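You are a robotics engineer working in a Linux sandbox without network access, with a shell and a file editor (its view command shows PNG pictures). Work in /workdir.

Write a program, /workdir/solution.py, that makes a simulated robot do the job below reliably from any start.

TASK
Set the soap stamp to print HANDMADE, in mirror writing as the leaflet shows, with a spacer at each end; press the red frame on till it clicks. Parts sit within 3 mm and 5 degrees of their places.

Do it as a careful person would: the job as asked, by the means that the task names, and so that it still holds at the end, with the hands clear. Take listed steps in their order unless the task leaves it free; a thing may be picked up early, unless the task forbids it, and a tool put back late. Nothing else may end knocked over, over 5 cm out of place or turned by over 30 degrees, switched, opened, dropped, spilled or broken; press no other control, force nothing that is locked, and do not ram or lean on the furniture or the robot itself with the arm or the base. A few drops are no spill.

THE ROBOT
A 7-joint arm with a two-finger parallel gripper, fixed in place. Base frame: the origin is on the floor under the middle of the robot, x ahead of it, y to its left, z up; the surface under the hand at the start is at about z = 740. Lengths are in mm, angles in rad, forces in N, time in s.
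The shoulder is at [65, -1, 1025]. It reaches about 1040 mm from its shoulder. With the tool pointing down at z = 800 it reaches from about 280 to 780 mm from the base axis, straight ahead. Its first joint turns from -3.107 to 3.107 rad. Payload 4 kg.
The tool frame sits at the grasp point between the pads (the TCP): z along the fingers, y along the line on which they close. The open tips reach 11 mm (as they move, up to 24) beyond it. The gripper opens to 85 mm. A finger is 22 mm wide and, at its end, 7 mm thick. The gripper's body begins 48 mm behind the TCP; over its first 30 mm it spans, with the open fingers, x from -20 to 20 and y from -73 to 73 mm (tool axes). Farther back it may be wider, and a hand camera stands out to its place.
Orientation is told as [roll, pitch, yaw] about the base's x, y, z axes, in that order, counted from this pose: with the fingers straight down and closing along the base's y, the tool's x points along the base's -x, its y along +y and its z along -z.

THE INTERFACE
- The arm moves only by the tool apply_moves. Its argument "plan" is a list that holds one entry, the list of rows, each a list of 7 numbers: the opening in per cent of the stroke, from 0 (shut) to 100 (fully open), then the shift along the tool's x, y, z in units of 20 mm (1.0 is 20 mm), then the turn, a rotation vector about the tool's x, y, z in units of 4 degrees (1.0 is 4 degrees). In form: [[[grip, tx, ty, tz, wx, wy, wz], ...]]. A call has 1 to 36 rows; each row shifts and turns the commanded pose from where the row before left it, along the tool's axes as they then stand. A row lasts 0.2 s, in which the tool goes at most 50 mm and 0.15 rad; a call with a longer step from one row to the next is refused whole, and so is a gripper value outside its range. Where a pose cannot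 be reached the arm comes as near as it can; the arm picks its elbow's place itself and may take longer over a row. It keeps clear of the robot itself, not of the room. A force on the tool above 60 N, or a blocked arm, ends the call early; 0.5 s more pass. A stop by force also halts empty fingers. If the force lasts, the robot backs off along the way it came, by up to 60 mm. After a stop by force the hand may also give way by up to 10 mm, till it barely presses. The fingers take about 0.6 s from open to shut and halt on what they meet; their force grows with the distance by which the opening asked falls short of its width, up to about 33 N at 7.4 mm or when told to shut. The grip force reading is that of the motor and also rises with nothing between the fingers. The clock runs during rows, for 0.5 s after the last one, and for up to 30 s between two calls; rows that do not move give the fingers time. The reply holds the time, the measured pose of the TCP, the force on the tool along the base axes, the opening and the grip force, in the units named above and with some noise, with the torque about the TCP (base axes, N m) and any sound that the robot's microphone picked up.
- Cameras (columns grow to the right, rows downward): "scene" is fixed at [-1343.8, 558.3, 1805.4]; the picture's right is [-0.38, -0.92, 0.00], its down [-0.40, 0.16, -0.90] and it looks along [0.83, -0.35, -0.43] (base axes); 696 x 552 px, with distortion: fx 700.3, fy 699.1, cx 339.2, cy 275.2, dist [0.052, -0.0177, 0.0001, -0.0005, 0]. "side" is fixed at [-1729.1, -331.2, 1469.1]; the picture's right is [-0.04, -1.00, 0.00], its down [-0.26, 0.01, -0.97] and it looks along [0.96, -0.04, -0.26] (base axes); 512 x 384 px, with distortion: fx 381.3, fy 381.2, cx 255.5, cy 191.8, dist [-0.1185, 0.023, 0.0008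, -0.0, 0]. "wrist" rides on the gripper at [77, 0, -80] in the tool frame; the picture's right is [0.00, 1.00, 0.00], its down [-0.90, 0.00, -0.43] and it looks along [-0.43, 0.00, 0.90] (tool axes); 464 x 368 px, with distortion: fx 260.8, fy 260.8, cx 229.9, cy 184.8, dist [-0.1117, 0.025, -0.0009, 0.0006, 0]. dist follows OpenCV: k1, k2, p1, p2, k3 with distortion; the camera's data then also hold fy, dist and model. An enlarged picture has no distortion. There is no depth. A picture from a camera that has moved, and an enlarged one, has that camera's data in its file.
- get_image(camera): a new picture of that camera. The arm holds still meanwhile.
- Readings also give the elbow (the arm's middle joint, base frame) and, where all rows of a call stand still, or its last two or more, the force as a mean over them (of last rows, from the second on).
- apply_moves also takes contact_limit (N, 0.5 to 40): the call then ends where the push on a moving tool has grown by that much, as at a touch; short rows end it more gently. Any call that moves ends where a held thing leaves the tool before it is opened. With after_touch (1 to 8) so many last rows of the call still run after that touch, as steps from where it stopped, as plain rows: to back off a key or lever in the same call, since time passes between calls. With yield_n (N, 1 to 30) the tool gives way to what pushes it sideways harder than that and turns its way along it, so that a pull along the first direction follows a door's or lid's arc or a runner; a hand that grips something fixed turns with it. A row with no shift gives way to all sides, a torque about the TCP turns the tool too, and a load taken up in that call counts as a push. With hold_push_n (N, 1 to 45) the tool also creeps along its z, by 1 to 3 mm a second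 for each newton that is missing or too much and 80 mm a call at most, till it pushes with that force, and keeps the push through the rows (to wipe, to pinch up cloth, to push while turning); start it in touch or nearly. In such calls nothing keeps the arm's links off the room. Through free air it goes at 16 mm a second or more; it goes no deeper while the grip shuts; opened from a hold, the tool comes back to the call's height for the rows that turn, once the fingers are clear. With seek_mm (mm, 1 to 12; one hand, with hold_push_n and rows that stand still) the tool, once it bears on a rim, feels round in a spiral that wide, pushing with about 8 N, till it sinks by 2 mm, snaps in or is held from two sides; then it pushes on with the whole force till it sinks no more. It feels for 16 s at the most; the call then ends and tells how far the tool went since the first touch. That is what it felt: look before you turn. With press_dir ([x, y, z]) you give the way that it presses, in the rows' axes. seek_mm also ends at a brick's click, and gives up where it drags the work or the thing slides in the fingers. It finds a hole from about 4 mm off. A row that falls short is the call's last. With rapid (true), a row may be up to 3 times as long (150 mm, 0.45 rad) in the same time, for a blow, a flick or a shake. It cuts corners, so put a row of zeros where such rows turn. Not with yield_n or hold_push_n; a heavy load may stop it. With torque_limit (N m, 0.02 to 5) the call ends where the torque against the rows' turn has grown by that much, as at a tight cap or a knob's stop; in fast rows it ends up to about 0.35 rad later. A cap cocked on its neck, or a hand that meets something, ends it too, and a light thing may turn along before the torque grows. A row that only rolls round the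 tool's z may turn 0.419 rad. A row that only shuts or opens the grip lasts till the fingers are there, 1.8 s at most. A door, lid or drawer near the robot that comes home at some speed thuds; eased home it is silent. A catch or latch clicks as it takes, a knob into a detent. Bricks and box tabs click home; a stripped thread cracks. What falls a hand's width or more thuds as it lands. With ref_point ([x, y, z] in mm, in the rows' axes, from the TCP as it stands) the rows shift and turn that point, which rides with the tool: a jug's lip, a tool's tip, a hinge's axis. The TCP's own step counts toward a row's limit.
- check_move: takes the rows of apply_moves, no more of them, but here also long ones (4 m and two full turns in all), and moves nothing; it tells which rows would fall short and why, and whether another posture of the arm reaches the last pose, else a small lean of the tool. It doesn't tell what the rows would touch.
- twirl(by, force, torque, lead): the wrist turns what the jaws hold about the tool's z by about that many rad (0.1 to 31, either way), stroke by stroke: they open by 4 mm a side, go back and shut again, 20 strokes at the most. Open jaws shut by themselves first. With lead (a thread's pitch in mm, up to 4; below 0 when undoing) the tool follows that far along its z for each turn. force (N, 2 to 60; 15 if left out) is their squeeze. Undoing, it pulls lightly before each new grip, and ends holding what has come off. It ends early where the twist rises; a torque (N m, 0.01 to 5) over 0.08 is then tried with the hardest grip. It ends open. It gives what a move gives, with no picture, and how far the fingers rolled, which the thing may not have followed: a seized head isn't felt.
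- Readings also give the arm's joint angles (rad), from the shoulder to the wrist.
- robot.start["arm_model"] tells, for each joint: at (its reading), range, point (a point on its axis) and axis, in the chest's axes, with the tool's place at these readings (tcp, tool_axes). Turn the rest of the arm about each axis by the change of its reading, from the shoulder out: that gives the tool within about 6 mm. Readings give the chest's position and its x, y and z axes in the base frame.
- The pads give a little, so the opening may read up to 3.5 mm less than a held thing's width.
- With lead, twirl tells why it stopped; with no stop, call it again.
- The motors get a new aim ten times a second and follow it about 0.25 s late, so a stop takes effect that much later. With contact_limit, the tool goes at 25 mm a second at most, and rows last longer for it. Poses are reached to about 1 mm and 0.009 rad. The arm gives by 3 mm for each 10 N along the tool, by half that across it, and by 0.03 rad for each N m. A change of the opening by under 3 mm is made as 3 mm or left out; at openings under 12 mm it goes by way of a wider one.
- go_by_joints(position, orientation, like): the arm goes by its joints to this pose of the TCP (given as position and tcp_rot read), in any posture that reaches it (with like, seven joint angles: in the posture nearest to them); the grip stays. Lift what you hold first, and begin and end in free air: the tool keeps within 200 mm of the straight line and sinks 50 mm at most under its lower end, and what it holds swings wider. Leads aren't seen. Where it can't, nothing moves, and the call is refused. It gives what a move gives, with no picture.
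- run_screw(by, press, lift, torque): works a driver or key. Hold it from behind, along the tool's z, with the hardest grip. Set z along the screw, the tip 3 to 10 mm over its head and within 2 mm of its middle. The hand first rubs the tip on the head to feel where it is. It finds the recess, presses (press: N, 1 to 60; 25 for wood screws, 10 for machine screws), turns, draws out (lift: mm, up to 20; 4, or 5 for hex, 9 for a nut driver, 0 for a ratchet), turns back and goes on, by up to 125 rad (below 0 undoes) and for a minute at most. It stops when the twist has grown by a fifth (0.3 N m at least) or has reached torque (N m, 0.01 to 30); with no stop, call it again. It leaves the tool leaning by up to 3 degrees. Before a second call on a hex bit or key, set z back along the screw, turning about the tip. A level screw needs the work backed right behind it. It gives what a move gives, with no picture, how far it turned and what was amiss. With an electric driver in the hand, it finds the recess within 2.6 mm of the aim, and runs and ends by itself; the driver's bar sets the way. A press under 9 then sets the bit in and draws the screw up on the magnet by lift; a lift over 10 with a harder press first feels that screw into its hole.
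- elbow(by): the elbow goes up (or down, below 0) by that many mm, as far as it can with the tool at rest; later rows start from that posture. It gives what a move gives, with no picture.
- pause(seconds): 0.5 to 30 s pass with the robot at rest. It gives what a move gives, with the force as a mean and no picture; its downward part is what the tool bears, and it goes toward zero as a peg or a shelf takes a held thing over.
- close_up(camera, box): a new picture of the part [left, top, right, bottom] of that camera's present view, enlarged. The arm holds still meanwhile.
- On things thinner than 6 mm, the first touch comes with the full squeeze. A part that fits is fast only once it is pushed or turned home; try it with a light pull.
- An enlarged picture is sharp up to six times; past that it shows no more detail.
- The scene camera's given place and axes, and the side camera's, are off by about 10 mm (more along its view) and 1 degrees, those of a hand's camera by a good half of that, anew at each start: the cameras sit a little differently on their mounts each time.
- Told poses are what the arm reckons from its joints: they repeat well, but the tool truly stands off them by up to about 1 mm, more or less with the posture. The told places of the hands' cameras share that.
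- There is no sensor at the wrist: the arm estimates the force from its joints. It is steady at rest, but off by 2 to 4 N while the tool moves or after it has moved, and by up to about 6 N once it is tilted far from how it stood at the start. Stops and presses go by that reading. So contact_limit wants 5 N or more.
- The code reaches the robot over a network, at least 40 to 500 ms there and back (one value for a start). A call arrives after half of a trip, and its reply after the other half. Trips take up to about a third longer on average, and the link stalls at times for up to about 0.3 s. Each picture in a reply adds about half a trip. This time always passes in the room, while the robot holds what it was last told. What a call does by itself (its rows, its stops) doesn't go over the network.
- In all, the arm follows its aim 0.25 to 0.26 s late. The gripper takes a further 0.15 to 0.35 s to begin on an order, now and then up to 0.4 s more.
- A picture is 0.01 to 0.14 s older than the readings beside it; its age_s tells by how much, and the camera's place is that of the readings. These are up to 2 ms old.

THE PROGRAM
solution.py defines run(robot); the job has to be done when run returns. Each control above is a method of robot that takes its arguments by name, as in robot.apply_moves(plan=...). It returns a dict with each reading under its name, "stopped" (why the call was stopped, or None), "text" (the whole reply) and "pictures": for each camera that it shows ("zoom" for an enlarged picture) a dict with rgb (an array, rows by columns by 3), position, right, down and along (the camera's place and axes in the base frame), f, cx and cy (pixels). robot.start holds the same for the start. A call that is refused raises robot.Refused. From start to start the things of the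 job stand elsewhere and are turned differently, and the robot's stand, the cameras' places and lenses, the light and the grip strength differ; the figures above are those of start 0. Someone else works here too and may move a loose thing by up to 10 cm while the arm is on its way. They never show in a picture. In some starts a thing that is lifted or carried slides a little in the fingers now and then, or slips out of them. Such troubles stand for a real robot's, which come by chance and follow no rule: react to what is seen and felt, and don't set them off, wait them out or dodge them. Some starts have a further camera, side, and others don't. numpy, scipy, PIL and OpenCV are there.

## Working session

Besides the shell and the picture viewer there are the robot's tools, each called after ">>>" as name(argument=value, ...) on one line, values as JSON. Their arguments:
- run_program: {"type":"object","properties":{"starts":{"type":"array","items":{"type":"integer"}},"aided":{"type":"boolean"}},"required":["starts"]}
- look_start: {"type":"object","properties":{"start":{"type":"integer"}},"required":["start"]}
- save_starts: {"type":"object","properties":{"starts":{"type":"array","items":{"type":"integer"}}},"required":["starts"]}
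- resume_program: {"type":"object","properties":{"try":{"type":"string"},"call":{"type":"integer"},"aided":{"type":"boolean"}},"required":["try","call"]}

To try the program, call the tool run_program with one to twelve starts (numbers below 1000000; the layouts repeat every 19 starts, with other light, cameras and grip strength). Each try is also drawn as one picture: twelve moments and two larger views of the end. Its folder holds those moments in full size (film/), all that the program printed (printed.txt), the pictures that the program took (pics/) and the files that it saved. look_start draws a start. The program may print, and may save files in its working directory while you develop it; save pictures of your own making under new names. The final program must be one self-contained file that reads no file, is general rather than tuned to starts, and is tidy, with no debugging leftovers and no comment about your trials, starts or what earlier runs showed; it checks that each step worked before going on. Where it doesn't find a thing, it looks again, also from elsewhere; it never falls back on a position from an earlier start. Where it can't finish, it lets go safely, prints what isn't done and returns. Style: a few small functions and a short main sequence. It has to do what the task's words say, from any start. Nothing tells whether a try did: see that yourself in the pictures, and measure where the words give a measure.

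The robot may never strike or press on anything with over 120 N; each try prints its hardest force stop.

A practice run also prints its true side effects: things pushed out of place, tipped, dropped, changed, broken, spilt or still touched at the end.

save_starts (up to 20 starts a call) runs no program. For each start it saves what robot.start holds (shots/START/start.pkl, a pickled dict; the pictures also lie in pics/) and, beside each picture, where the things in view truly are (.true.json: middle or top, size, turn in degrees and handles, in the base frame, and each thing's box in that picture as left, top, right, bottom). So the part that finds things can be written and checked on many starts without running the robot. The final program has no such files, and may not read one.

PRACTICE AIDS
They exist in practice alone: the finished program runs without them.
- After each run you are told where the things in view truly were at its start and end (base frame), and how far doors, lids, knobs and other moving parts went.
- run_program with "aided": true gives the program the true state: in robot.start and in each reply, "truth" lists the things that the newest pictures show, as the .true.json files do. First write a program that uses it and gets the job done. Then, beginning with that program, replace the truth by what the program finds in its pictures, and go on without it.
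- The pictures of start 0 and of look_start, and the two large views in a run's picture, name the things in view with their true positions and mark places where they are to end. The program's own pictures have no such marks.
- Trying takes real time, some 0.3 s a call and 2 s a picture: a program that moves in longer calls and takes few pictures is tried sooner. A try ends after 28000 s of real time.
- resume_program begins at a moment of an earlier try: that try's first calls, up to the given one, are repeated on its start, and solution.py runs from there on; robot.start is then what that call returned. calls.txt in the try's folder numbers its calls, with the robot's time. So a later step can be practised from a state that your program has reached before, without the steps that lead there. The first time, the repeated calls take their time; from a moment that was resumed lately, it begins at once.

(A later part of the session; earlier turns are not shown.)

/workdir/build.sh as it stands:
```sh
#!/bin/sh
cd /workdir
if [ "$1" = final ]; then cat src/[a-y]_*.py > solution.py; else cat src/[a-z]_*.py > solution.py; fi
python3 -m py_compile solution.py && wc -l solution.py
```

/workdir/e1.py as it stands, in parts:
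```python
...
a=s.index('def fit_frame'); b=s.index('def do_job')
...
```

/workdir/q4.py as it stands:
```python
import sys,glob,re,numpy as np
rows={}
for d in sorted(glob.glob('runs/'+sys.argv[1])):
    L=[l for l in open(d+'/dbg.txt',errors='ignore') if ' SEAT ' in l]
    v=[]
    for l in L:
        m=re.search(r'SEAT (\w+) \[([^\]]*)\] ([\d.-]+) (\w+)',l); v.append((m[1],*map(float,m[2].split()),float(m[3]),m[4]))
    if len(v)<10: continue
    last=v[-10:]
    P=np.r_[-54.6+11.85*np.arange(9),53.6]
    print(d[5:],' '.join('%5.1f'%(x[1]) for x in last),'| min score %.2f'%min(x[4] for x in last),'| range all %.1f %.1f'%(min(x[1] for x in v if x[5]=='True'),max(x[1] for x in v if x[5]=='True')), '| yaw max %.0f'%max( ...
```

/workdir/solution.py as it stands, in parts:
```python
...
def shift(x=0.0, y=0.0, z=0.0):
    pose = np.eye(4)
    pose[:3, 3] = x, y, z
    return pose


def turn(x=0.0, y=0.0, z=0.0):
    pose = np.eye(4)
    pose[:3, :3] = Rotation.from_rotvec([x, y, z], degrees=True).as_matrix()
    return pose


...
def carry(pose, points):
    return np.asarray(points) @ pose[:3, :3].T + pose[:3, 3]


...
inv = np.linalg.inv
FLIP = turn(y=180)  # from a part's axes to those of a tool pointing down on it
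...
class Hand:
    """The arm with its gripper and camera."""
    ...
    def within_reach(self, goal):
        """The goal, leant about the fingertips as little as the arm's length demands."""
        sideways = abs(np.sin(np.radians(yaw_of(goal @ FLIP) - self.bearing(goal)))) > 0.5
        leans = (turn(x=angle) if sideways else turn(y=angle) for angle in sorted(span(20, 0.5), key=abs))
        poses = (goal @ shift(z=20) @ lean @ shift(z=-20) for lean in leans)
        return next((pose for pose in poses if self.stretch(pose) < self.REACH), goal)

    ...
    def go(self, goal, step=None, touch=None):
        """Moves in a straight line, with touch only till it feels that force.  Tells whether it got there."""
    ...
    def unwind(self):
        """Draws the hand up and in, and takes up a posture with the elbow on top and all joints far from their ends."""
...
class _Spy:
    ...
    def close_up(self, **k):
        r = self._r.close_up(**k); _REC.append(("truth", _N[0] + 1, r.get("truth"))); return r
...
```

View /workdir/runs/029_start91/film.png

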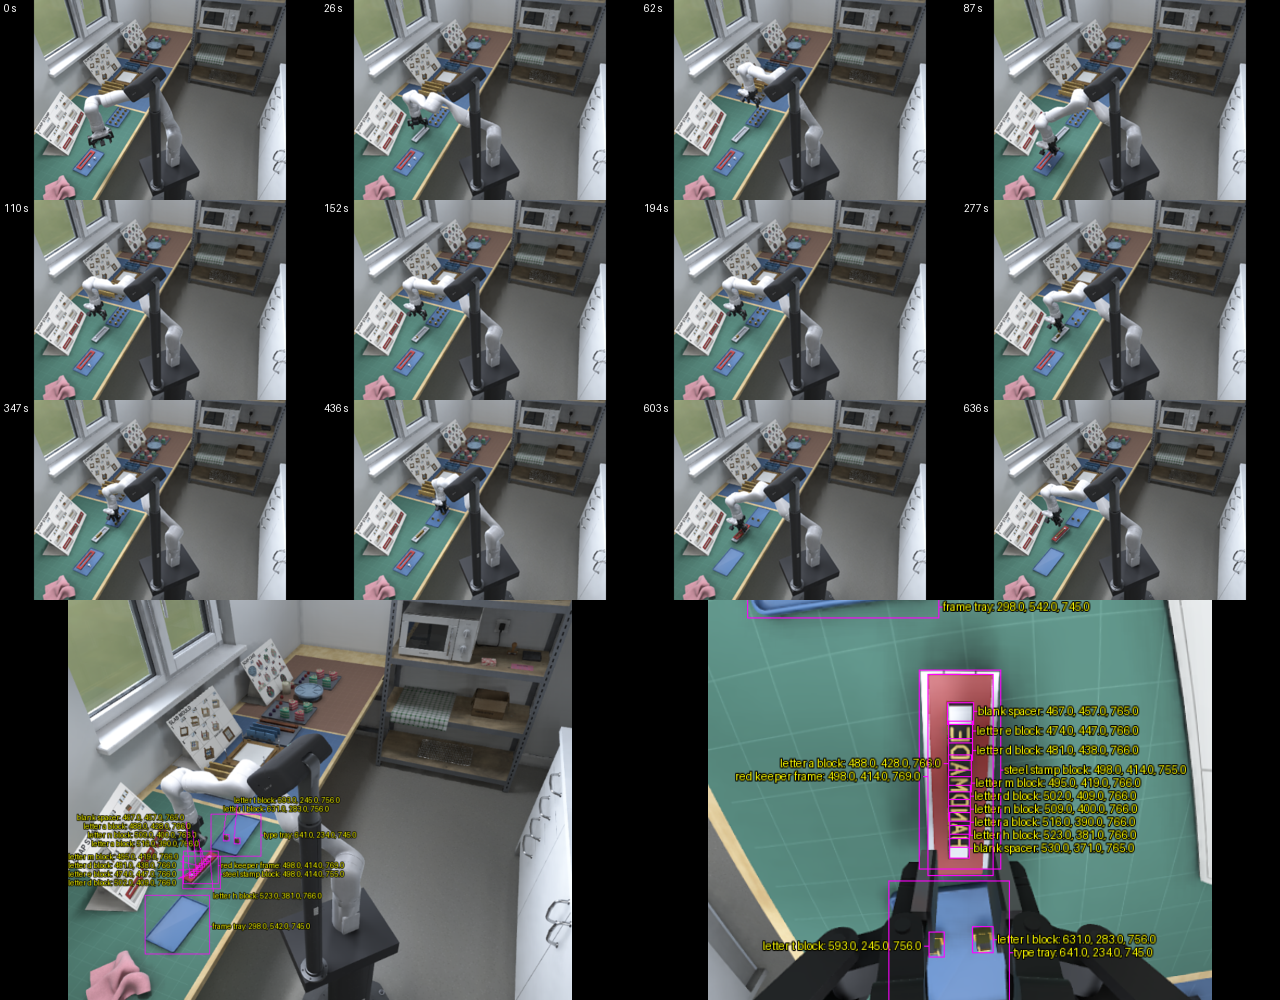

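>>> run_program(starts=[93,94,95,96,97,98,99,100,101,102,103,104])

```text
start 93: the program ran to its end; ended at 701 s after 393 calls; force stops 0; side effects: none; picture: runs/030_start93/film.png
truly, at the start (base frame, mm): steel stamp block middle [546.0, 324.0, 755.0], turned -38.0 degrees; letter e block middle [732.0, 174.0, 756.0], turned -53.0 degrees; letter d block middle [689.0, 141.0, 756.0], turned -53.0 degrees; letter a block middle [740.0, 75.0, 756.0], turned -53.0 degrees; letter m block middle [681.0, 241.0, 756.0], turned -53.0 degrees; letter d block middle [783.0, 107.0, 756.0], turned -53.0 degrees; letter n block middle [638.0, 208.0, 756.0], turned -53.0 degrees; letter a block middle [758.0, 141.0, 756.0], turned -53.0 degrees; letter h block middle [715.0, 108.0, 756.0], turned -53.0 degrees; blank spacer middle [332.0, 538.0, 755.0], turned -53.0 degrees; blank spacer middle [368.0, 490.0, 755.0], turned -53.0 degrees; red keeper frame middle [394.0, 547.0, 749.0], turned -53.0 degrees; washcloth middle [218.0, 666.0, 761.0], its own corners [[291.0, 659.0, 743.0], [186.0, 640.0, 743.0], [88.0, 698.0, 749.0], [304.0, 758.0, 745.0]], 40% lying open; frame tray middle [374.0, 532.0, 745.0], turned -53.0 degrees
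truly, at the end (base frame, mm): steel stamp block middle [546.0, 325.0, 755.0], turned -38.0 degrees; letter e block middle [513.0, 350.0, 766.0], turned -38.0 degrees; letter d block middle [523.0, 343.0, 766.0], turned -38.0 degrees; letter a block middle [569.0, 306.0, 766.0], turned -38.0 degrees; letter m block middle [542.0, 328.0, 766.0], turned -38.0 degrees; letter d block middle [551.0, 320.0, 766.0], turned -38.0 degrees; letter n block middle [560.0, 313.0, 766.0], turned -38.0 degrees; letter a block middle [532.0, 335.0, 766.0], turned -38.0 degrees; letter h block middle [579.0, 298.0, 766.0], turned -38.0 degrees; blank spacer middle [589.0, 291.0, 765.0], turned -38.0 degrees; blank spacer middle [504.0, 357.0, 765.0], turned -38.0 degrees; red keeper frame middle [546.0, 325.0, 769.0], turned -38.0 degrees; letter t block middle [664.0, 175.0, 756.0], turned -53.0 degrees; letter l block middle [706.0, 208.0, 756.0], turned -53.0 degrees; type tray middle [711.0, 158.0, 745.0], turned -53.0 degrees; frame tray middle [374.0, 532.0, 745.0], turned -53.0 degrees

start 94: the program ran to its end; ended at 629 s after 392 calls; force stops 0; side effects: none; picture: runs/030_start94/film.png
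truly, at the start (base frame, mm): steel stamp block middle [446.0, 373.0, 755.0], turned 85.0 degrees; letter e block middle [623.0, 208.0, 756.0], turned -54.0 degrees; letter d block middle [580.0, 176.0, 756.0], turned -54.0 degrees; letter a block middle [630.0, 109.0, 756.0], turned -54.0 degrees; letter m block middle [573.0, 276.0, 756.0], turned -54.0 degrees; letter d block middle [673.0, 141.0, 756.0], turned -54.0 degrees; letter n block middle [530.0, 244.0, 756.0], turned -54.0 degrees; letter a block middle [648.0, 174.0, 756.0], turned -54.0 degrees; letter h block middle [605.0, 142.0, 756.0], turned -54.0 degrees; blank spacer middle [245.0, 571.0, 755.0], turned -40.0 degrees; blank spacer middle [291.0, 532.0, 755.0], turned -40.0 degrees; red keeper frame middle [303.0, 594.0, 749.0], turned -40.0 degrees; letter t block middle [555.0, 210.0, 756.0], turned -54.0 degrees; letter l block middle [598.0, 242.0, 756.0], turned -54.0 degrees; type tray middle [601.0, 192.0, 745.0], turned -54.0 degrees; leaflet middle [589.0, 625.0, 873.0], turned -58.0 degrees
truly, at the end (base frame, mm): steel stamp block middle [446.0, 373.0, 755.0], turned 85.0 degrees; letter e block middle [450.0, 415.0, 766.0], turned -96.0 degrees; letter d block middle [449.0, 403.0, 766.0], turned -96.0 degrees; letter a block middle [443.0, 344.0, 766.0], turned -96.0 degrees; letter m block middle [447.0, 379.0, 766.0], turned -96.0 degrees; letter d block middle [446.0, 367.0, 766.0], turned -96.0 degrees; letter n block middle [445.0, 356.0, 766.0], turned -96.0 degrees; letter a block middle [448.0, 391.0, 766.0], turned -96.0 degrees; letter h block middle [442.0, 332.0, 766.0], turned -96.0 degrees; blank spacer middle [442.0, 319.0, 765.0], turned -95.0 degrees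; blank spacer middle [451.0, 426.0, 765.0], turned -96.0 degrees; red keeper frame middle [446.0, 373.0, 769.0], turned -95.0 degrees; letter t block middle [555.0, 210.0, 756.0], turned -54.0 degrees; letter l block middle [598.0, 242.0, 756.0], turned -54.0 degrees; type tray middle [601.0, 192.0, 745.0], turned -54.0 degrees; leaflet middle [589.0, 625.0, 873.0], turned -58.0 degrees

start 95: the program ran to its end; ended at 570 s after 390 calls; force stops 0; side effects: none; picture: runs/030_start95/film.png
truly, at the start (base frame, mm): steel stamp block middle [389.0, 411.0, 755.0], turned 54.0 degrees; letter e block middle [568.0, 228.0, 756.0], turned -34.0 degrees; letter d block middle [538.0, 183.0, 756.0], turned -34.0 degrees; letter a block middle [608.0, 136.0, 756.0], turned -34.0 degrees; letter m block middle [499.0, 274.0, 756.0], turned -34.0 degrees; letter d block middle [638.0, 181.0, 756.0], turned -34.0 degrees; letter n block middle [469.0, 230.0, 756.0], turned -34.0 degrees; letter a block middle [603.0, 204.0, 756.0], turned -34.0 degrees; letter h block middle [573.0, 159.0, 756.0], turned -34.0 degrees; blank spacer middle [167.0, 492.0, 755.0], turned -50.0 degrees; blank spacer middle [206.0, 446.0, 755.0], turned -50.0 degrees; red keeper frame middle [228.0, 505.0, 749.0], turned -50.0 degrees; letter l block middle [534.0, 251.0, 756.0], turned -34.0 degrees; letter t block middle [503.0, 206.0, 756.0], turned -34.0 degrees; type tray middle [553.0, 205.0, 745.0], turned -34.0 degrees; leaflet middle [558.0, 587.0, 873.0], turned -38.0 degrees
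truly, at the end (base frame, mm): steel stamp block middle [390.0, 411.0, 755.0], turned 54.0 degrees; letter e block middle [414.0, 444.0, 766.0], turned -126.0 degrees; letter d block middle [407.0, 435.0, 766.0], turned -126.0 degrees; letter a block middle [372.0, 387.0, 766.0], turned -126.0 degrees; letter m block middle [393.0, 416.0, 766.0], turned -126.0 degrees; letter d block middle [386.0, 406.0, 766.0], turned -126.0 degrees; letter n block middle [379.0, 397.0, 766.0], turned -126.0 degrees; letter a block middle [400.0, 425.0, 766.0], turned -126.0 degrees; letter h block middle [365.0, 377.0, 766.0], turned -126.0 degrees; blank spacer middle [358.0, 368.0, 765.0], turned -126.0 degrees; blank spacer middle [421.0, 454.0, 765.0], turned -126.0 degrees; red keeper frame middle [390.0, 411.0, 769.0], turned -126.0 degrees; frame tray middle [209.0, 489.0, 745.0], turned -50.0 degrees; leaflet middle [558.0, 587.0, 873.0], turned -38.0 degrees; letter l block middle [534.0, 251.0, 756.0], turned -34.0 degrees; letter t block middle [503.0, 206.0, 756.0], turned -34.0 degrees

start 96: the program ran to its end; ended at 556 s after 391 calls; force stops 0; side effects: none; picture: runs/030_start96/film.png
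truly, at the start (base frame, mm): steel stamp block middle [518.0, 280.0, 755.0], turned 123.0 degrees; letter e block middle [696.0, 129.0, 756.0], turned -49.0 degrees; letter d block middle [655.0, 94.0, 756.0], turned -49.0 degrees; letter a block middle [710.0, 30.0, 756.0], turned -49.0 degrees; letter m block middle [641.0, 193.0, 756.0], turned -49.0 degrees; letter d block middle [751.0, 65.0, 756.0], turned -49.0 degrees; letter n block middle [600.0, 157.0, 756.0], turned -49.0 degrees; letter a block middle [723.0, 97.0, 756.0], turned -49.0 degrees; letter h block middle [682.0, 62.0, 756.0], turned -49.0 degrees; blank spacer middle [341.0, 457.0, 755.0], turned -34.0 degrees; blank spacer middle [391.0, 424.0, 755.0], turned -34.0 degrees; red keeper frame middle [396.0, 487.0, 749.0], turned -34.0 degrees; frame tray middle [382.0, 466.0, 745.0], turned -34.0 degrees; washcloth middle [183.0, 631.0, 761.0], its own corners [[255.0, 624.0, 743.0], [151.0, 605.0, 743.0], [52.0, 662.0, 749.0], [268.0, 723.0, 745.0]], 40% lying open
truly, at the end (base frame, mm): steel stamp block middle [518.0, 281.0, 755.0], turned 123.0 degrees; letter e block middle [495.0, 316.0, 766.0], turned -58.0 degrees; letter d block middle [502.0, 306.0, 766.0], turned -58.0 degrees; letter a block middle [533.0, 256.0, 766.0], turned -58.0 degrees; letter m block middle [514.0, 286.0, 766.0], turned -58.0 degrees; letter d block middle [521.0, 276.0, 766.0], turned -58.0 degrees; letter n block middle [527.0, 266.0, 766.0], turned -58.0 degrees; letter a block middle [508.0, 296.0, 766.0], turned -58.0 degrees; letter h block middle [540.0, 246.0, 766.0], turned -58.0 degrees; blank spacer middle [547.0, 235.0, 765.0], turned -57.0 degrees; blank spacer middle [489.0, 326.0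, 765.0], turned -58.0 degrees; red keeper frame middle [518.0, 281.0, 769.0], turned -57.0 degrees; letter t block middle [628.0, 126.0, 756.0], turned -49.0 degrees; letter l block middle [669.0, 161.0, 756.0], turned -49.0 degrees; frame tray middle [382.0, 466.0, 745.0], turned -34.0 degrees; type tray middle [675.0, 111.0, 745.0], turned -49.0 degrees

start 97: the program ran to its end; ended at 649 s after 389 calls; force stops 0; side effects: none; picture: runs/030_start97/film.png
truly, at the start (base frame, mm): steel stamp block middle [486.0, 402.0, 755.0], turned 48.0 degrees; letter e block middle [660.0, 253.0, 756.0], turned -45.0 degrees; letter d block middle [622.0, 215.0, 756.0], turned -45.0 degrees; letter a block middle [682.0, 156.0, 756.0], turned -45.0 degrees; letter m block middle [601.0, 313.0, 756.0], turned -45.0 degrees; letter d block middle [720.0, 194.0, 756.0], turned -45.0 degrees; letter n block middle [563.0, 274.0, 756.0], turned -45.0 degrees; letter a block middle [690.0, 223.0, 756.0], turned -45.0 degrees; letter h block middle [652.0, 185.0, 756.0], turned -45.0 degrees; blank spacer middle [257.0, 534.0, 755.0], turned -50.0 degrees; blank spacer middle [295.0, 487.0, 755.0], turned -50.0 degrees; red keeper frame middle [318.0, 546.0, 749.0], turned -50.0 degrees; letter t block middle [593.0, 245.0, 756.0], turned -45.0 degrees; letter l block middle [631.0, 283.0, 756.0], turned -45.0 degrees; type tray middle [641.0, 234.0, 745.0], turned -45.0 degrees
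truly, at the end (base frame, mm): steel stamp block middle [487.0, 403.0, 755.0], turned 48.0 degrees; letter e block middle [515.0, 434.0, 766.0], turned -132.0 degrees; letter d block middle [507.0, 425.0, 766.0], turned -132.0 degrees; letter a block middle [467.0, 381.0, 766.0], turned -132.0 degrees; letter m block middle [491.0, 407.0, 766.0], turned -132.0 degrees; letter d block middle [483.0, 399.0, 766.0], turned -132.0 degrees; letter n block middle [475.0, 390.0, 766.0], turned -132.0 degrees; letter a block middle [499.0, 417.0, 766.0], turned -132.0 degrees; letter h block middle [460.0, 372.0, 766.0], turned -132.0 degrees; blank spacer middle [451.0, 362.0, 765.0], turned -132.0 degrees; blank spacer middle [523.0, 443.0, 765.0], turned -132.0 degrees; red keeper frame middle [487.0, 403.0, 769.0], turned -132.0 degrees; letter l block middle [631.0, 283.0, 756.0], turned -45.0 degrees; letter t block middle [593.0, 245.0, 756.0], turned -45.0 degrees; frame tray middle [299.0, 530.0, 745.0], turned -50.0 degrees; type tray middle [641.0, 234.0, 745.0], turned -45.0 degrees

start 98: the program ran to its end; ended at 578 s after 395 calls; force stops 0; side effects: none; picture: runs/030_start98/film.png
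truly, at the start (base frame, mm): steel stamp block middle [515.0, 426.0, 755.0], turned 120.0 degrees; letter e block middle [674.0, 251.0, 756.0], turned -45.0 degrees; letter d block middle [636.0, 212.0, 756.0], turned -45.0 degrees; letter a block middle [696.0, 153.0, 756.0], turned -45.0 degrees; letter m block middle [615.0, 310.0, 756.0], turned -45.0 degrees; letter d block middle [734.0, 191.0, 756.0], turned -45.0 degrees; letter n block middle [577.0, 272.0, 756.0], turned -45.0 degrees; letter a block middle [704.0, 221.0, 756.0], turned -45.0 degrees; letter h block middle [666.0, 183.0, 756.0], turned -45.0 degrees; blank spacer middle [230.0, 560.0, 755.0], turned -44.0 degrees; blank spacer middle [273.0, 518.0, 755.0], turned -44.0 degrees; red keeper frame middle [290.0, 579.0, 749.0], turned -44.0 degrees; letter t block middle [607.0, 242.0, 756.0], turned -45.0 degrees; letter l block middle [645.0, 280.0, 756.0], turned -45.0 degrees; type tray middle [655.0, 231.0, 745.0], turned -45.0 degrees
truly, at the end (base frame, mm): steel stamp block middle [515.0, 426.0, 755.0], turned 120.0 degrees; letter e block middle [495.0, 462.0, 766.0], turned -60.0 degrees; letter d block middle [501.0, 452.0, 766.0], turned -60.0 degrees; letter a block middle [530.0, 401.0, 766.0], turned -60.0 degrees; letter m block middle [512.0, 431.0, 766.0], turned -60.0 degrees; letter d block middle [518.0, 421.0, 766.0], turned -60.0 degrees; letter n block middle [524.0, 411.0, 766.0], turned -60.0 degrees; letter a block middle [507.0, 442.0, 766.0], turned -60.0 degrees; letter h block middle [536.0, 390.0, 766.0], turned -60.0 degrees; blank spacer middle [542.0, 380.0, 765.0], turned -60.0 degrees; blank spacer middle [489.0, 473.0, 765.0], turned -60.0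 degrees; red keeper frame middle [515.0, 426.0, 769.0], turned -60.0 degrees; letter l block middle [645.0, 280.0, 756.0], turned -45.0 degrees; letter t block middle [607.0, 242.0, 756.0], turned -45.0 degrees; leaflet middle [702.0, 609.0, 873.0], turned -47.0 degrees; type tray middle [655.0, 231.0, 745.0], turned -45.0 degrees

start 99: the program ran to its end; ended at 581 s after 392 calls; force stops 0; side effects: none; picture: runs/030_start99/film.png
truly, at the start (base frame, mm): steel stamp block middle [441.0, 374.0, 755.0], turned -125.0 degrees; letter e block middle [621.0, 130.0, 756.0], turned -54.0 degrees; letter d block middle [577.0, 98.0, 756.0], turned -54.0 degrees; letter a block middle [626.0, 30.0, 756.0], turned -54.0 degrees; letter m block middle [572.0, 198.0, 756.0], turned -54.0 degrees; letter d block middle [670.0, 61.0, 756.0], turned -54.0 degrees; letter n block middle [528.0, 167.0, 756.0], turned -54.0 degrees; letter a block middle [645.0, 95.0, 756.0], turned -54.0 degrees; letter h block middle [601.0, 64.0, 756.0], turned -54.0 degrees; blank spacer middle [211.0, 477.0, 755.0], turned -35.0 degrees; blank spacer middle [260.0, 442.0, 755.0], turned -35.0 degrees; red keeper frame middle [267.0, 504.0, 749.0], turned -35.0 degrees; letter t block middle [553.0, 132.0, 756.0], turned -54.0 degrees; letter l block middle [597.0, 164.0, 756.0], turned -54.0 degrees; type tray middle [599.0, 114.0, 745.0], turned -54.0 degrees
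truly, at the end (base frame, mm): steel stamp block middle [443.0, 376.0, 755.0], turned -125.0 degrees; letter e block middle [467.0, 410.0, 766.0], turned -125.0 degrees; letter d block middle [460.0, 401.0, 766.0], turned -125.0 degrees; letter a block middle [426.0, 352.0, 766.0], turned -125.0 degrees; letter m block middle [447.0, 381.0, 766.0], turned -125.0 degrees; letter d block middle [440.0, 371.0, 766.0], turned -125.0 degrees; letter n block middle [433.0, 362.0, 766.0], turned -125.0 degrees; letter a block middle [454.0, 391.0, 766.0], turned -125.0 degrees; letter h block middle [419.0, 343.0, 766.0], turned -125.0 degrees; blank spacer middle [413.0, 332.0, 765.0], turned -125.0 degrees; blank spacer middle [474.0, 420.0, 765.0], turned -125.0 degrees; red keeper frame middle [443.0, 376.0, 769.0], turned -125.0 degrees; leaflet middle [617.0, 553.0, 873.0], turned -41.0 degrees; frame tray middle [253.0, 484.0, 745.0], turned -35.0 degrees; letter l block middle [597.0, 164.0, 756.0], turned -54.0 degrees; letter t block middle [553.0, 132.0, 756.0], turned -54.0 degrees

start 100: the program ran to its end; ended at 660 s after 393 calls; force stops 0; side effects: none; picture: runs/030_start100/film.png
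truly, at the start (base frame, mm): steel stamp block middle [540.0, 348.0, 755.0], turned -34.0 degrees; letter e block middle [701.0, 143.0, 756.0], turned -48.0 degrees; letter d block middle [661.0, 106.0, 756.0], turned -48.0 degrees; letter a block middle [717.0, 44.0, 756.0], turned -48.0 degrees; letter m block middle [644.0, 205.0, 756.0], turned -48.0 degrees; letter d block middle [757.0, 81.0, 756.0], turned -48.0 degrees; letter n block middle [604.0, 168.0, 756.0], turned -48.0 degrees; letter a block middle [729.0, 112.0, 756.0], turned -48.0 degrees; letter h block middle [689.0, 75.0, 756.0], turned -48.0 degrees; blank spacer middle [308.0, 465.0, 755.0], turned -24.0 degrees; blank spacer middle [362.0, 441.0, 755.0], turned -24.0 degrees; red keeper frame middle [357.0, 503.0, 749.0], turned -24.0 degrees; letter t block middle [632.0, 137.0, 756.0], turned -48.0 degrees; letter l block middle [672.0, 174.0, 756.0], turned -48.0 degrees; type tray middle [681.0, 124.0, 745.0], turned -48.0 degrees
truly, at the end (base frame, mm): steel stamp block middle [540.0, 348.0, 755.0], turned -34.0 degrees; letter e block middle [507.0, 372.0, 766.0], turned -35.0 degrees; letter d block middle [516.0, 365.0, 766.0], turned -35.0 degrees; letter a block middle [565.0, 331.0, 766.0], turned -35.0 degrees; letter m block middle [536.0, 352.0, 766.0], turned -35.0 degrees; letter d block middle [545.0, 344.0, 766.0], turned -35.0 degrees; letter n block middle [555.0, 338.0, 766.0], turned -35.0 degrees; letter a block middle [526.0, 358.0, 766.0], turned -35.0 degrees; letter h block middle [575.0, 325.0, 766.0], turned -35.0 degrees; blank spacer middle [586.0, 317.0, 765.0], turned -35.0 degrees; blank spacer middle [497.0, 378.0, 765.0], turned -35.0 degrees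; red keeper frame middle [540.0, 348.0, 769.0], turned -34.0 degrees; leaflet middle [730.0, 515.0, 873.0], turned -43.0 degrees; letter l block middle [672.0, 174.0, 756.0], turned -48.0 degrees; letter t block middle [632.0, 137.0, 756.0], turned -48.0 degrees; frame tray middle [347.0, 480.0, 745.0], turned -24.0 degrees

start 101: the program ran to its end; ended at 703 s after 447 calls; force stops 0; side effects: none; picture: runs/030_start101/film.png
truly, at the start (base frame, mm): steel stamp block middle [438.0, 405.0, 755.0], turned 64.0 degrees; letter e block middle [589.0, 256.0, 756.0], turned -37.0 degrees; letter d block middle [556.0, 213.0, 756.0], turned -37.0 degrees; letter a block middle [623.0, 162.0, 756.0], turned -37.0 degrees; letter m block middle [522.0, 307.0, 756.0], turned -37.0 degrees; letter d block middle [656.0, 205.0, 756.0], turned -37.0 degrees; letter n block middle [490.0, 264.0, 756.0], turned -37.0 degrees; letter a block middle [623.0, 230.0, 756.0], turned -37.0 degrees; letter h block middle [590.0, 187.0, 756.0], turned -37.0 degrees; blank spacer middle [196.0, 551.0, 755.0], turned -62.0 degrees; blank spacer middle [224.0, 498.0, 755.0], turned -62.0 degrees; red keeper frame middle [258.0, 551.0, 749.0], turned -62.0 degrees; letter t block middle [523.0, 238.0, 756.0], turned -37.0 degrees; type tray middle [573.0, 234.0, 745.0], turned -37.0 degrees; letter l block middle [556.0, 281.0, 756.0], turned -37.0 degrees; wing nut middle [786.0, 149.0, 758.0], turned -135.0 degrees
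truly, at the end (base frame, mm): steel stamp block middle [439.0, 405.0, 755.0], turned 64.0 degrees; letter e block middle [458.0, 443.0, 766.0], turned -116.0 degrees; letter d block middle [452.0, 432.0, 766.0], turned -116.0 degrees; letter a block middle [426.0, 379.0, 766.0], turned -116.0 degrees; letter m block middle [442.0, 411.0, 766.0], turned -116.0 degrees; letter d block middle [437.0, 400.0, 766.0], turned -116.0 degrees; letter n block middle [432.0, 389.0, 766.0], turned -116.0 degrees; letter a block middle [447.0, 421.0, 766.0], turned -116.0 degrees; letter h block middle [421.0, 368.0, 766.0], turned -116.0 degrees; blank spacer middle [416.0, 356.0, 765.0], turned -116.0 degrees; blank spacer middle [463.0, 453.0, 765.0], turned -116.0 degrees; red keeper frame middle [439.0, 405.0, 769.0], turned -116.0 degrees; letter l block middle [556.0, 281.0, 756.0], turned -37.0 degrees; letter t block middle [523.0, 238.0, 756.0], turned -37.0 degrees; type tray middle [573.0, 234.0, 745.0], turned -37.0 degrees; leaflet middle [585.0, 634.0, 873.0], turned -57.0 degrees
Trying again: a part slipped out of the fingers
Trying again: a part slipped out of the fingers

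start 102: the program ran to its end; ended at 596 s after 384 calls; force stops 0; side effects: none; picture: runs/030_start102/film.png
truly, at the start (base frame, mm): steel stamp block middle [468.0, 321.0, 755.0], turned 38.0 degrees; letter e block middle [658.0, 174.0, 756.0], turned -53.0 degrees; letter d block middle [615.0, 141.0, 756.0], turned -53.0 degrees; letter a block middle [666.0, 75.0, 756.0], turned -53.0 degrees; letter m block middle [607.0, 241.0, 756.0], turned -53.0 degrees; letter d block middle [709.0, 108.0, 756.0], turned -53.0 degrees; letter n block middle [564.0, 208.0, 756.0], turned -53.0 degrees; letter a block middle [684.0, 141.0, 756.0], turned -53.0 degrees; letter h block middle [641.0, 108.0, 756.0], turned -53.0 degrees; blank spacer middle [303.0, 484.0, 755.0], turned -36.0 degrees; blank spacer middle [351.0, 448.0, 755.0], turned -36.0 degrees; red keeper frame middle [359.0, 511.0, 749.0], turned -36.0 degrees; washcloth middle [148.0, 666.0, 761.0], its own corners [[220.0, 659.0, 743.0], [115.0, 640.0, 743.0], [17.0, 698.0, 749.0], [233.0, 758.0, 745.0]], 40% lying open; frame tray middle [345.0, 490.0, 745.0], turned -36.0 degrees
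truly, at the end (base frame, mm): steel stamp block middle [468.0, 321.0, 755.0], turned 38.0 degrees; letter e block middle [501.0, 347.0, 766.0], turned -141.0 degrees; letter d block middle [492.0, 339.0, 766.0], turned -141.0 degrees; letter a block middle [446.0, 302.0, 766.0], turned -141.0 degrees; letter m block middle [473.0, 325.0, 766.0], turned -141.0 degrees; letter d block middle [464.0, 317.0, 766.0], turned -141.0 degrees; letter n block middle [455.0, 310.0, 766.0], turned -141.0 degrees; letter a block middle [482.0, 332.0, 766.0], turned -141.0 degrees; letter h block middle [436.0, 295.0, 766.0], turned -141.0 degrees; blank spacer middle [426.0, 287.0, 765.0], turned -142.0 degrees; blank spacer middle [510.0, 354.0, 765.0], turned -141.0 degrees; red keeper frame middle [468.0, 321.0, 769.0], turned -141.0 degrees; letter t block middle [590.0, 175.0, 756.0], turned -52.0 degrees; letter l block middle [632.0, 208.0, 756.0], turned -52.0 degrees; frame tray middle [345.0, 490.0, 745.0], turned -36.0 degrees; type tray middle [637.0, 158.0, 745.0], turned -52.0 degrees

start 103: the program ran to its end; ended at 669 s after 389 calls; force stops 0; side effects: none; picture: runs/030_start103/film.png
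truly, at the start (base frame, mm): steel stamp block middle [455.0, 543.0, 755.0], turned -166.0 degrees; letter e block middle [623.0, 343.0, 756.0], turned -51.0 degrees; letter d block middle [581.0, 308.0, 756.0], turned -51.0 degrees; letter a block middle [634.0, 243.0, 756.0], turned -51.0 degrees; letter m block middle [570.0, 408.0, 756.0], turned -51.0 degrees; letter d block middle [676.0, 278.0, 756.0], turned -51.0 degrees; letter n block middle [528.0, 374.0, 756.0], turned -51.0 degrees; letter a block middle [649.0, 310.0, 756.0], turned -51.0 degrees; letter h block middle [607.0, 276.0, 756.0], turned -51.0 degrees; blank spacer middle [248.0, 663.0, 755.0], turned -30.0 degrees; blank spacer middle [300.0, 632.0, 755.0], turned -30.0 degrees; red keeper frame middle [302.0, 695.0, 749.0], turned -30.0 degrees; letter t block middle [554.0, 341.0, 756.0], turned -51.0 degrees; letter l block middle [596.0, 375.0, 756.0], turned -51.0 degrees; type tray middle [602.0, 326.0, 745.0], turned -51.0 degrees
truly, at the end (base frame, mm): steel stamp block middle [454.0, 543.0, 755.0], turned -166.0 degrees; letter e block middle [414.0, 533.0, 766.0], turned 15.0 degrees; letter d block middle [425.0, 536.0, 766.0], turned 15.0 degrees; letter a block middle [483.0, 551.0, 766.0], turned 14.0 degrees; letter m block middle [448.0, 541.0, 766.0], turned 14.0 degrees; letter d block middle [460.0, 544.0, 766.0], turned 14.0 degrees; letter n block middle [471.0, 547.0, 766.0], turned 14.0 degrees; letter a block middle [437.0, 539.0, 766.0], turned 15.0 degrees; letter h block middle [494.0, 554.0, 766.0], turned 15.0 degrees; blank spacer middle [507.0, 557.0, 765.0], turned 15.0 degrees; blank spacer middle [402.0, 530.0, 765.0], turned 14.0 degrees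; red keeper frame middle [454.0, 543.0, 769.0], turned 14.0 degrees; letter t block middle [554.0, 341.0, 756.0], turned -51.0 degrees

start 104: the program ran to its end; ended at 659 s after 414 calls; force stops 0; side effects: none; picture: runs/030_start104/film.png
truly, at the start (base frame, mm): steel stamp block middle [456.0, 363.0, 755.0], turned 77.0 degrees; letter e block middle [665.0, 177.0, 756.0], turned -45.0 degrees; letter d block middle [626.0, 139.0, 756.0], turned -45.0 degrees; letter a block middle [686.0, 79.0, 756.0], turned -45.0 degrees; letter m block middle [605.0, 236.0, 756.0], turned -45.0 degrees; letter d block middle [724.0, 117.0, 756.0], turned -45.0 degrees; letter n block middle [567.0, 198.0, 756.0], turned -45.0 degrees; letter a block middle [694.0, 147.0, 756.0], turned -45.0 degrees; letter h block middle [656.0, 109.0, 756.0], turned -45.0 degrees; blank spacer middle [279.0, 522.0, 755.0], turned -33.0 degrees; blank spacer middle [330.0, 490.0, 755.0], turned -33.0 degrees; red keeper frame middle [334.0, 552.0, 749.0], turned -33.0 degrees; letter t block middle [597.0, 168.0, 756.0], turned -45.0 degrees; type tray middle [645.0, 158.0, 745.0], turned -45.0 degrees; letter l block middle [635.0, 206.0, 756.0], turned -45.0 degrees; wing nut middle [856.0, 78.0, 758.0], turned -135.0 degrees
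truly, at the end (base frame, mm): steel stamp block middle [488.0, 426.0, 755.0], turned 77.0 degrees; letter e block middle [498.0, 467.0, 766.0], turned -103.0 degrees; letter d block middle [495.0, 456.0, 766.0], turned -103.0 degrees; letter a block middle [482.0, 398.0, 766.0], turned -103.0 degrees; letter m block middle [490.0, 433.0, 766.0], turned -103.0 degrees; letter d block middle [487.0, 421.0, 766.0], turned -103.0 degrees; letter n block middle [485.0, 410.0, 766.0], turned -103.0 degrees; letter a block middle [492.0, 444.0, 766.0], turned -103.0 degrees; letter h block middle [479.0, 387.0, 766.0], turned -103.0 degrees; blank spacer middle [476.0, 374.0, 765.0], turned -103.0 degrees; blank spacer middle [500.0, 479.0, 765.0], turned -103.0 degrees; red keeper frame middle [488.0, 426.0, 769.0], turned -103.0 degrees; frame tray middle [321.0, 531.0, 745.0], turned -33.0 degrees; leaflet middle [717.0, 522.0, 873.0], turned -61.0 degrees; letter l block middle [635.0, 206.0, 756.0], turned -45.0 degrees; letter t block middle [597.0, 168.0, 756.0], turned -45.0 degrees
```

```bash
cd /workdir; python3 q4.py '030_*'; ls v | head -50; ls runs | head -20; ls runs/030_start95/pics | head -12
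```

```text
030_start100   1.2   1.8   1.5   1.2   1.2   0.9   0.9   0.9   0.9  -0.3 | min score 0.77 | range all -0.6 1.8 | yaw max 2
030_start101   0.3   0.6   0.9   0.6   0.3   0.6   0.6   0.6   0.6  -0.3 | min score 0.66 | range all -0.3 0.9 | yaw max 2
030_start102   0.6   0.9   1.2   1.2   1.2   0.9   0.9   0.9   1.2   0.9 | min score 0.86 | range all -0.3 1.2 | yaw max 2
030_start103   1.2   0.9   1.2   0.9   0.9   1.2   0.6   0.6   0.6   0.3 | min score 0.74 | range all -0.3 1.2 | yaw max 2
030_start104   0.3   0.3   0.9   0.3   0.6   0.9   0.6   0.6   0.6  -0.3 | min score 0.73 | range all -0.3 0.9 | yaw max 2
030_start93   1.8   1.5   1.5   1.5   1.5   1.5   1.5   1.2   1.2  -0.3 | min score 0.80 | range all -0.6 1.8 | yaw max 0
030_start94   1.5   1.2   1.2   1.2   1.2   1.2   1.2   1.2   1.2   0.3 | min score 0.74 | range all -0.3 1.5 | yaw max 0
030_start95   1.2   1.5   1.5   1.8   1.5   1.5   1.5   1.5   1.5  -0.0 | min score 0.78 | range all -0.6 1.8 | yaw max 2
030_start96   0.6   0.6   1.2   0.9   0.6   0.6   0.6   0.6   0.6  -0.3 | min score 0.69 | range all -0.9 1.2 | yaw max 2
030_start97   0.6   0.9   1.2   0.9   0.9   0.9   0.9   0.9   1.2   0.9 | min score 0.84 | range all -0.3 1.2 | yaw max 0
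030_start98   0.6   0.9   0.9   0.9   0.9   0.9   0.9   0.9   0.9  -0.9 | min score 0.73 | range all -1.2 0.9 | yaw max 0
030_start99   1.2   1.2   1.2   1.5   1.2   1.2   1.2   1.2   1.2   0.3 | min score 0.84 | range all -0.3 1.5 | yaw max 0
a.png
b.png
col.npy
s.png
w.png
002_start1
003_start1
004_start1
005_start0
005_start10
005_start11
005_start12
005_start2
005_start3
005_start4
005_start5
005_start6
005_start7
005_start8
005_start9
006_start1
007_start0
007_start2
007_start3
007_start4
000_scene.json
000_scene.png
000_side.json
000_side.png
000_wrist.json
000_wrist.png
005_zoom.json
005_zoom.png
006_zoom.json
006_zoom.png
008_zoom.json
008_zoom.png
```

```bash
cd /workdir; cat src/[a-y]_*.py > solution.py; cat >> solution.py <<'E'


def run(robot):
    hand = Hand(robot)
    hand.unwind()
    out = []
    def shot(point, size):
        frame = robot.start["pictures"]["wrist"]
        whole = np.array(frame["rgb"].shape[1::-1])
        local = carry(inv(hand.pose @ hand.mount), point)
        half = whole / 2 * np.clip(size * frame["f"] / local[2] / whole[1], 1 / 6, 1)
        mid = np.clip(local[:2] / local[2] * frame["f"] + (frame["cx"], frame["cy"]), half, whole - half)
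        p = robot.close_up(camera="wrist", box=[int(c) for c in (*(mid - half), *(mid + half))])["pictures"]["zoom"]
        out.append(p["rgb"])
    hand.go(shift(400, 420, 1010) @ turn(z=52 - 180) @ turn(y=0) @ FLIP @ turn(y=0))
    hand.go(shift(380, 400, 1000) @ turn(z=52) @ FLIP @ turn(y=-15))
    shot((558, 587, 873), 260)
    for yaw in (54, -126, -36, -216):
        hand.go(hand.within_reach(shift(389, 411, 764) @ turn(z=yaw) @ shift(-70, 0, 60) @ FLIP))
        shot((389, 411, 760), 150)
    for i, p in enumerate(out):
        cv2.imwrite(f"own{i}.png", p[..., ::-1])
E
head -5 runs/030_start95/calls.txt; python3 - <<'E'
import glob
from PIL import Image
for f in sorted(glob.glob('/workdir/runs/002_start1/pics/*.png'))[:30]: print(f.split('/')[-1], Image.open(f).size, end='; ')
E
```

```text
1 1.6 s apply_moves
2 5.0 s go_by_joints
3 6.8 s apply_moves
4 7.0 s close_up
5 7.8 s close_up
000_scene.png (696, 552); 000_side.png (512, 384); 000_wrist.png (464, 368); 001_zoom.png (696, 549); 003_wrist.png (464, 368); 004_zoom.png (464, 374); 005_zoom.png (464, 374); 006_zoom.png (464, 374); 007_zoom.png (464, 374); 008_zoom.png (464, 374); 013_wrist.png (464, 368); 014_zoom.png (464, 374); 019_wrist.png (464, 368); 020_zoom.png (464, 374); 025_wrist.png (464, 368); 026_zoom.png (464, 374); 
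```

>>> resume_program(try="030_start95", call=0)

```text
refused: call: 1 to 390 in that try
```

>>> resume_program(try="030_start95", call=1)

```text
start 95: the program crashed; ended at 15 s after 4 calls; force stops 0; side effects: none; picture: runs/031_start95/film.png
truly, at the start (base frame, mm): steel stamp block middle [389.0, 411.0, 755.0], turned 54.0 degrees; letter e block middle [568.0, 228.0, 756.0], turned -34.0 degrees; letter d block middle [538.0, 183.0, 756.0], turned -34.0 degrees; letter a block middle [608.0, 136.0, 756.0], turned -34.0 degrees; letter m block middle [499.0, 274.0, 756.0], turned -34.0 degrees; letter d block middle [638.0, 181.0, 756.0], turned -34.0 degrees; letter n block middle [469.0, 230.0, 756.0], turned -34.0 degrees; letter a block middle [603.0, 204.0, 756.0], turned -34.0 degrees; letter h block middle [573.0, 159.0, 756.0], turned -34.0 degrees; blank spacer middle [167.0, 492.0, 755.0], turned -50.0 degrees; blank spacer middle [206.0, 446.0, 755.0], turned -50.0 degrees; red keeper frame middle [228.0, 505.0, 749.0], turned -50.0 degrees; letter l block middle [534.0, 251.0, 756.0], turned -34.0 degrees; letter t block middle [503.0, 206.0, 756.0], turned -34.0 degrees; type tray middle [553.0, 205.0, 745.0], turned -34.0 degrees; leaflet middle [558.0, 587.0, 873.0], turned -38.0 degrees
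truly, at the end (base frame, mm): steel stamp block middle [389.0, 411.0, 755.0], turned 54.0 degrees; letter e block middle [568.0, 228.0, 756.0], turned -34.0 degrees; letter d block middle [538.0, 183.0, 756.0], turned -34.0 degrees; letter a block middle [608.0, 136.0, 756.0], turned -34.0 degrees; letter m block middle [499.0, 274.0, 756.0], turned -34.0 degrees; letter d block middle [638.0, 181.0, 756.0], turned -34.0 degrees; letter n block middle [469.0, 230.0, 756.0], turned -34.0 degrees; letter a block middle [603.0, 204.0, 756.0], turned -34.0 degrees; letter h block middle [573.0, 159.0, 756.0], turned -34.0 degrees; blank spacer middle [167.0, 492.0, 755.0], turned -50.0 degrees; blank spacer middle [206.0, 446.0, 755.0], turned -50.0 degrees; red keeper frame middle [228.0, 505.0, 749.0], turned -50.0 degrees; leaflet middle [558.0, 587.0, 873.0], turned -38.0 degrees; frame tray middle [209.0, 489.0, 745.0], turned -50.0 degrees; letter l block middle [534.0, 251.0, 756.0], turned -34.0 degrees; letter t block middle [503.0, 206.0, 756.0], turned -34.0 degrees
Traceback (most recent call last):
  File "solution.py", line 1223, in run
    shot((558, 587, 873), 260)
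    ~~~~^^^^^^^^^^^^^^^^^^^^^^
  File "solution.py", line 1214, in shot
    frame = robot.start["pictures"]["wrist"]
            ~~~~~~~~~~~~~~~~~~~~~~~^^^^^^^^^
KeyError: 'wrist'
```

```bash
cd /workdir; sed -i 's/^        frame = robot.start\["pictures"\]\["wrist"\]/        frame = robot.get_image(camera="wrist")["pictures"]["wrist"]/' solution.py; grep -n 'get_image' solution.py
```

```text
1214:        frame = robot.get_image(camera="wrist")["pictures"]["wrist"]
```

>>> resume_program(try="030_start95", call=1)

```text
start 95: the program ran to its end; ended at 33 s after 18 calls; force stops 0; side effects: none; picture: runs/032_start95/film.png
truly, at the start (base frame, mm): steel stamp block middle [389.0, 411.0, 755.0], turned 54.0 degrees; letter e block middle [568.0, 228.0, 756.0], turned -34.0 degrees; letter d block middle [538.0, 183.0, 756.0], turned -34.0 degrees; letter a block middle [608.0, 136.0, 756.0], turned -34.0 degrees; letter m block middle [499.0, 274.0, 756.0], turned -34.0 degrees; letter d block middle [638.0, 181.0, 756.0], turned -34.0 degrees; letter n block middle [469.0, 230.0, 756.0], turned -34.0 degrees; letter a block middle [603.0, 204.0, 756.0], turned -34.0 degrees; letter h block middle [573.0, 159.0, 756.0], turned -34.0 degrees; blank spacer middle [167.0, 492.0, 755.0], turned -50.0 degrees; blank spacer middle [206.0, 446.0, 755.0], turned -50.0 degrees; red keeper frame middle [228.0, 505.0, 749.0], turned -50.0 degrees; letter l block middle [534.0, 251.0, 756.0], turned -34.0 degrees; letter t block middle [503.0, 206.0, 756.0], turned -34.0 degrees; type tray middle [553.0, 205.0, 745.0], turned -34.0 degrees; leaflet middle [558.0, 587.0, 873.0], turned -38.0 degrees
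truly, at the end (base frame, mm): steel stamp block middle [389.0, 411.0, 755.0], turned 54.0 degrees; letter e block middle [568.0, 228.0, 756.0], turned -34.0 degrees; letter d block middle [538.0, 183.0, 756.0], turned -34.0 degrees; letter a block middle [608.0, 136.0, 756.0], turned -34.0 degrees; letter m block middle [499.0, 274.0, 756.0], turned -34.0 degrees; letter d block middle [638.0, 181.0, 756.0], turned -34.0 degrees; letter n block middle [469.0, 230.0, 756.0], turned -34.0 degrees; letter a block middle [603.0, 204.0, 756.0], turned -34.0 degrees; letter h block middle [573.0, 159.0, 756.0], turned -34.0 degrees; blank spacer middle [167.0, 492.0, 755.0], turned -50.0 degrees; blank spacer middle [206.0, 446.0, 755.0], turned -50.0 degrees; red keeper frame middle [228.0, 505.0, 749.0], turned -50.0 degrees; letter l block middle [534.0, 251.0, 756.0], turned -34.0 degrees; letter t block middle [503.0, 206.0, 756.0], turned -34.0 degrees; type tray middle [553.0, 205.0, 745.0], turned -34.0 degrees; leaflet middle [558.0, 587.0, 873.0], turned -38.0 degrees
```

```bash
cd /workdir; ./build.sh final; python3 - <<'E'
import glob,cv2,numpy as np
d=sorted(glob.glob('/workdir/runs/*_start95'))[-1]
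im=[cv2.resize(cv2.imread(f'{d}/own{i}.png'),(464,368)) for i in range(5)]
big=cv2.resize(cv2.imread(f'{d}/own0.png'),(928,736),interpolation=cv2.INTER_CUBIC)
cv2.imwrite('v/a.png',np.hstack([big,np.vstack([np.hstack(im[1:3]),np.hstack(im[3:5])])]))
E
```

```text
1206 solution.py
```

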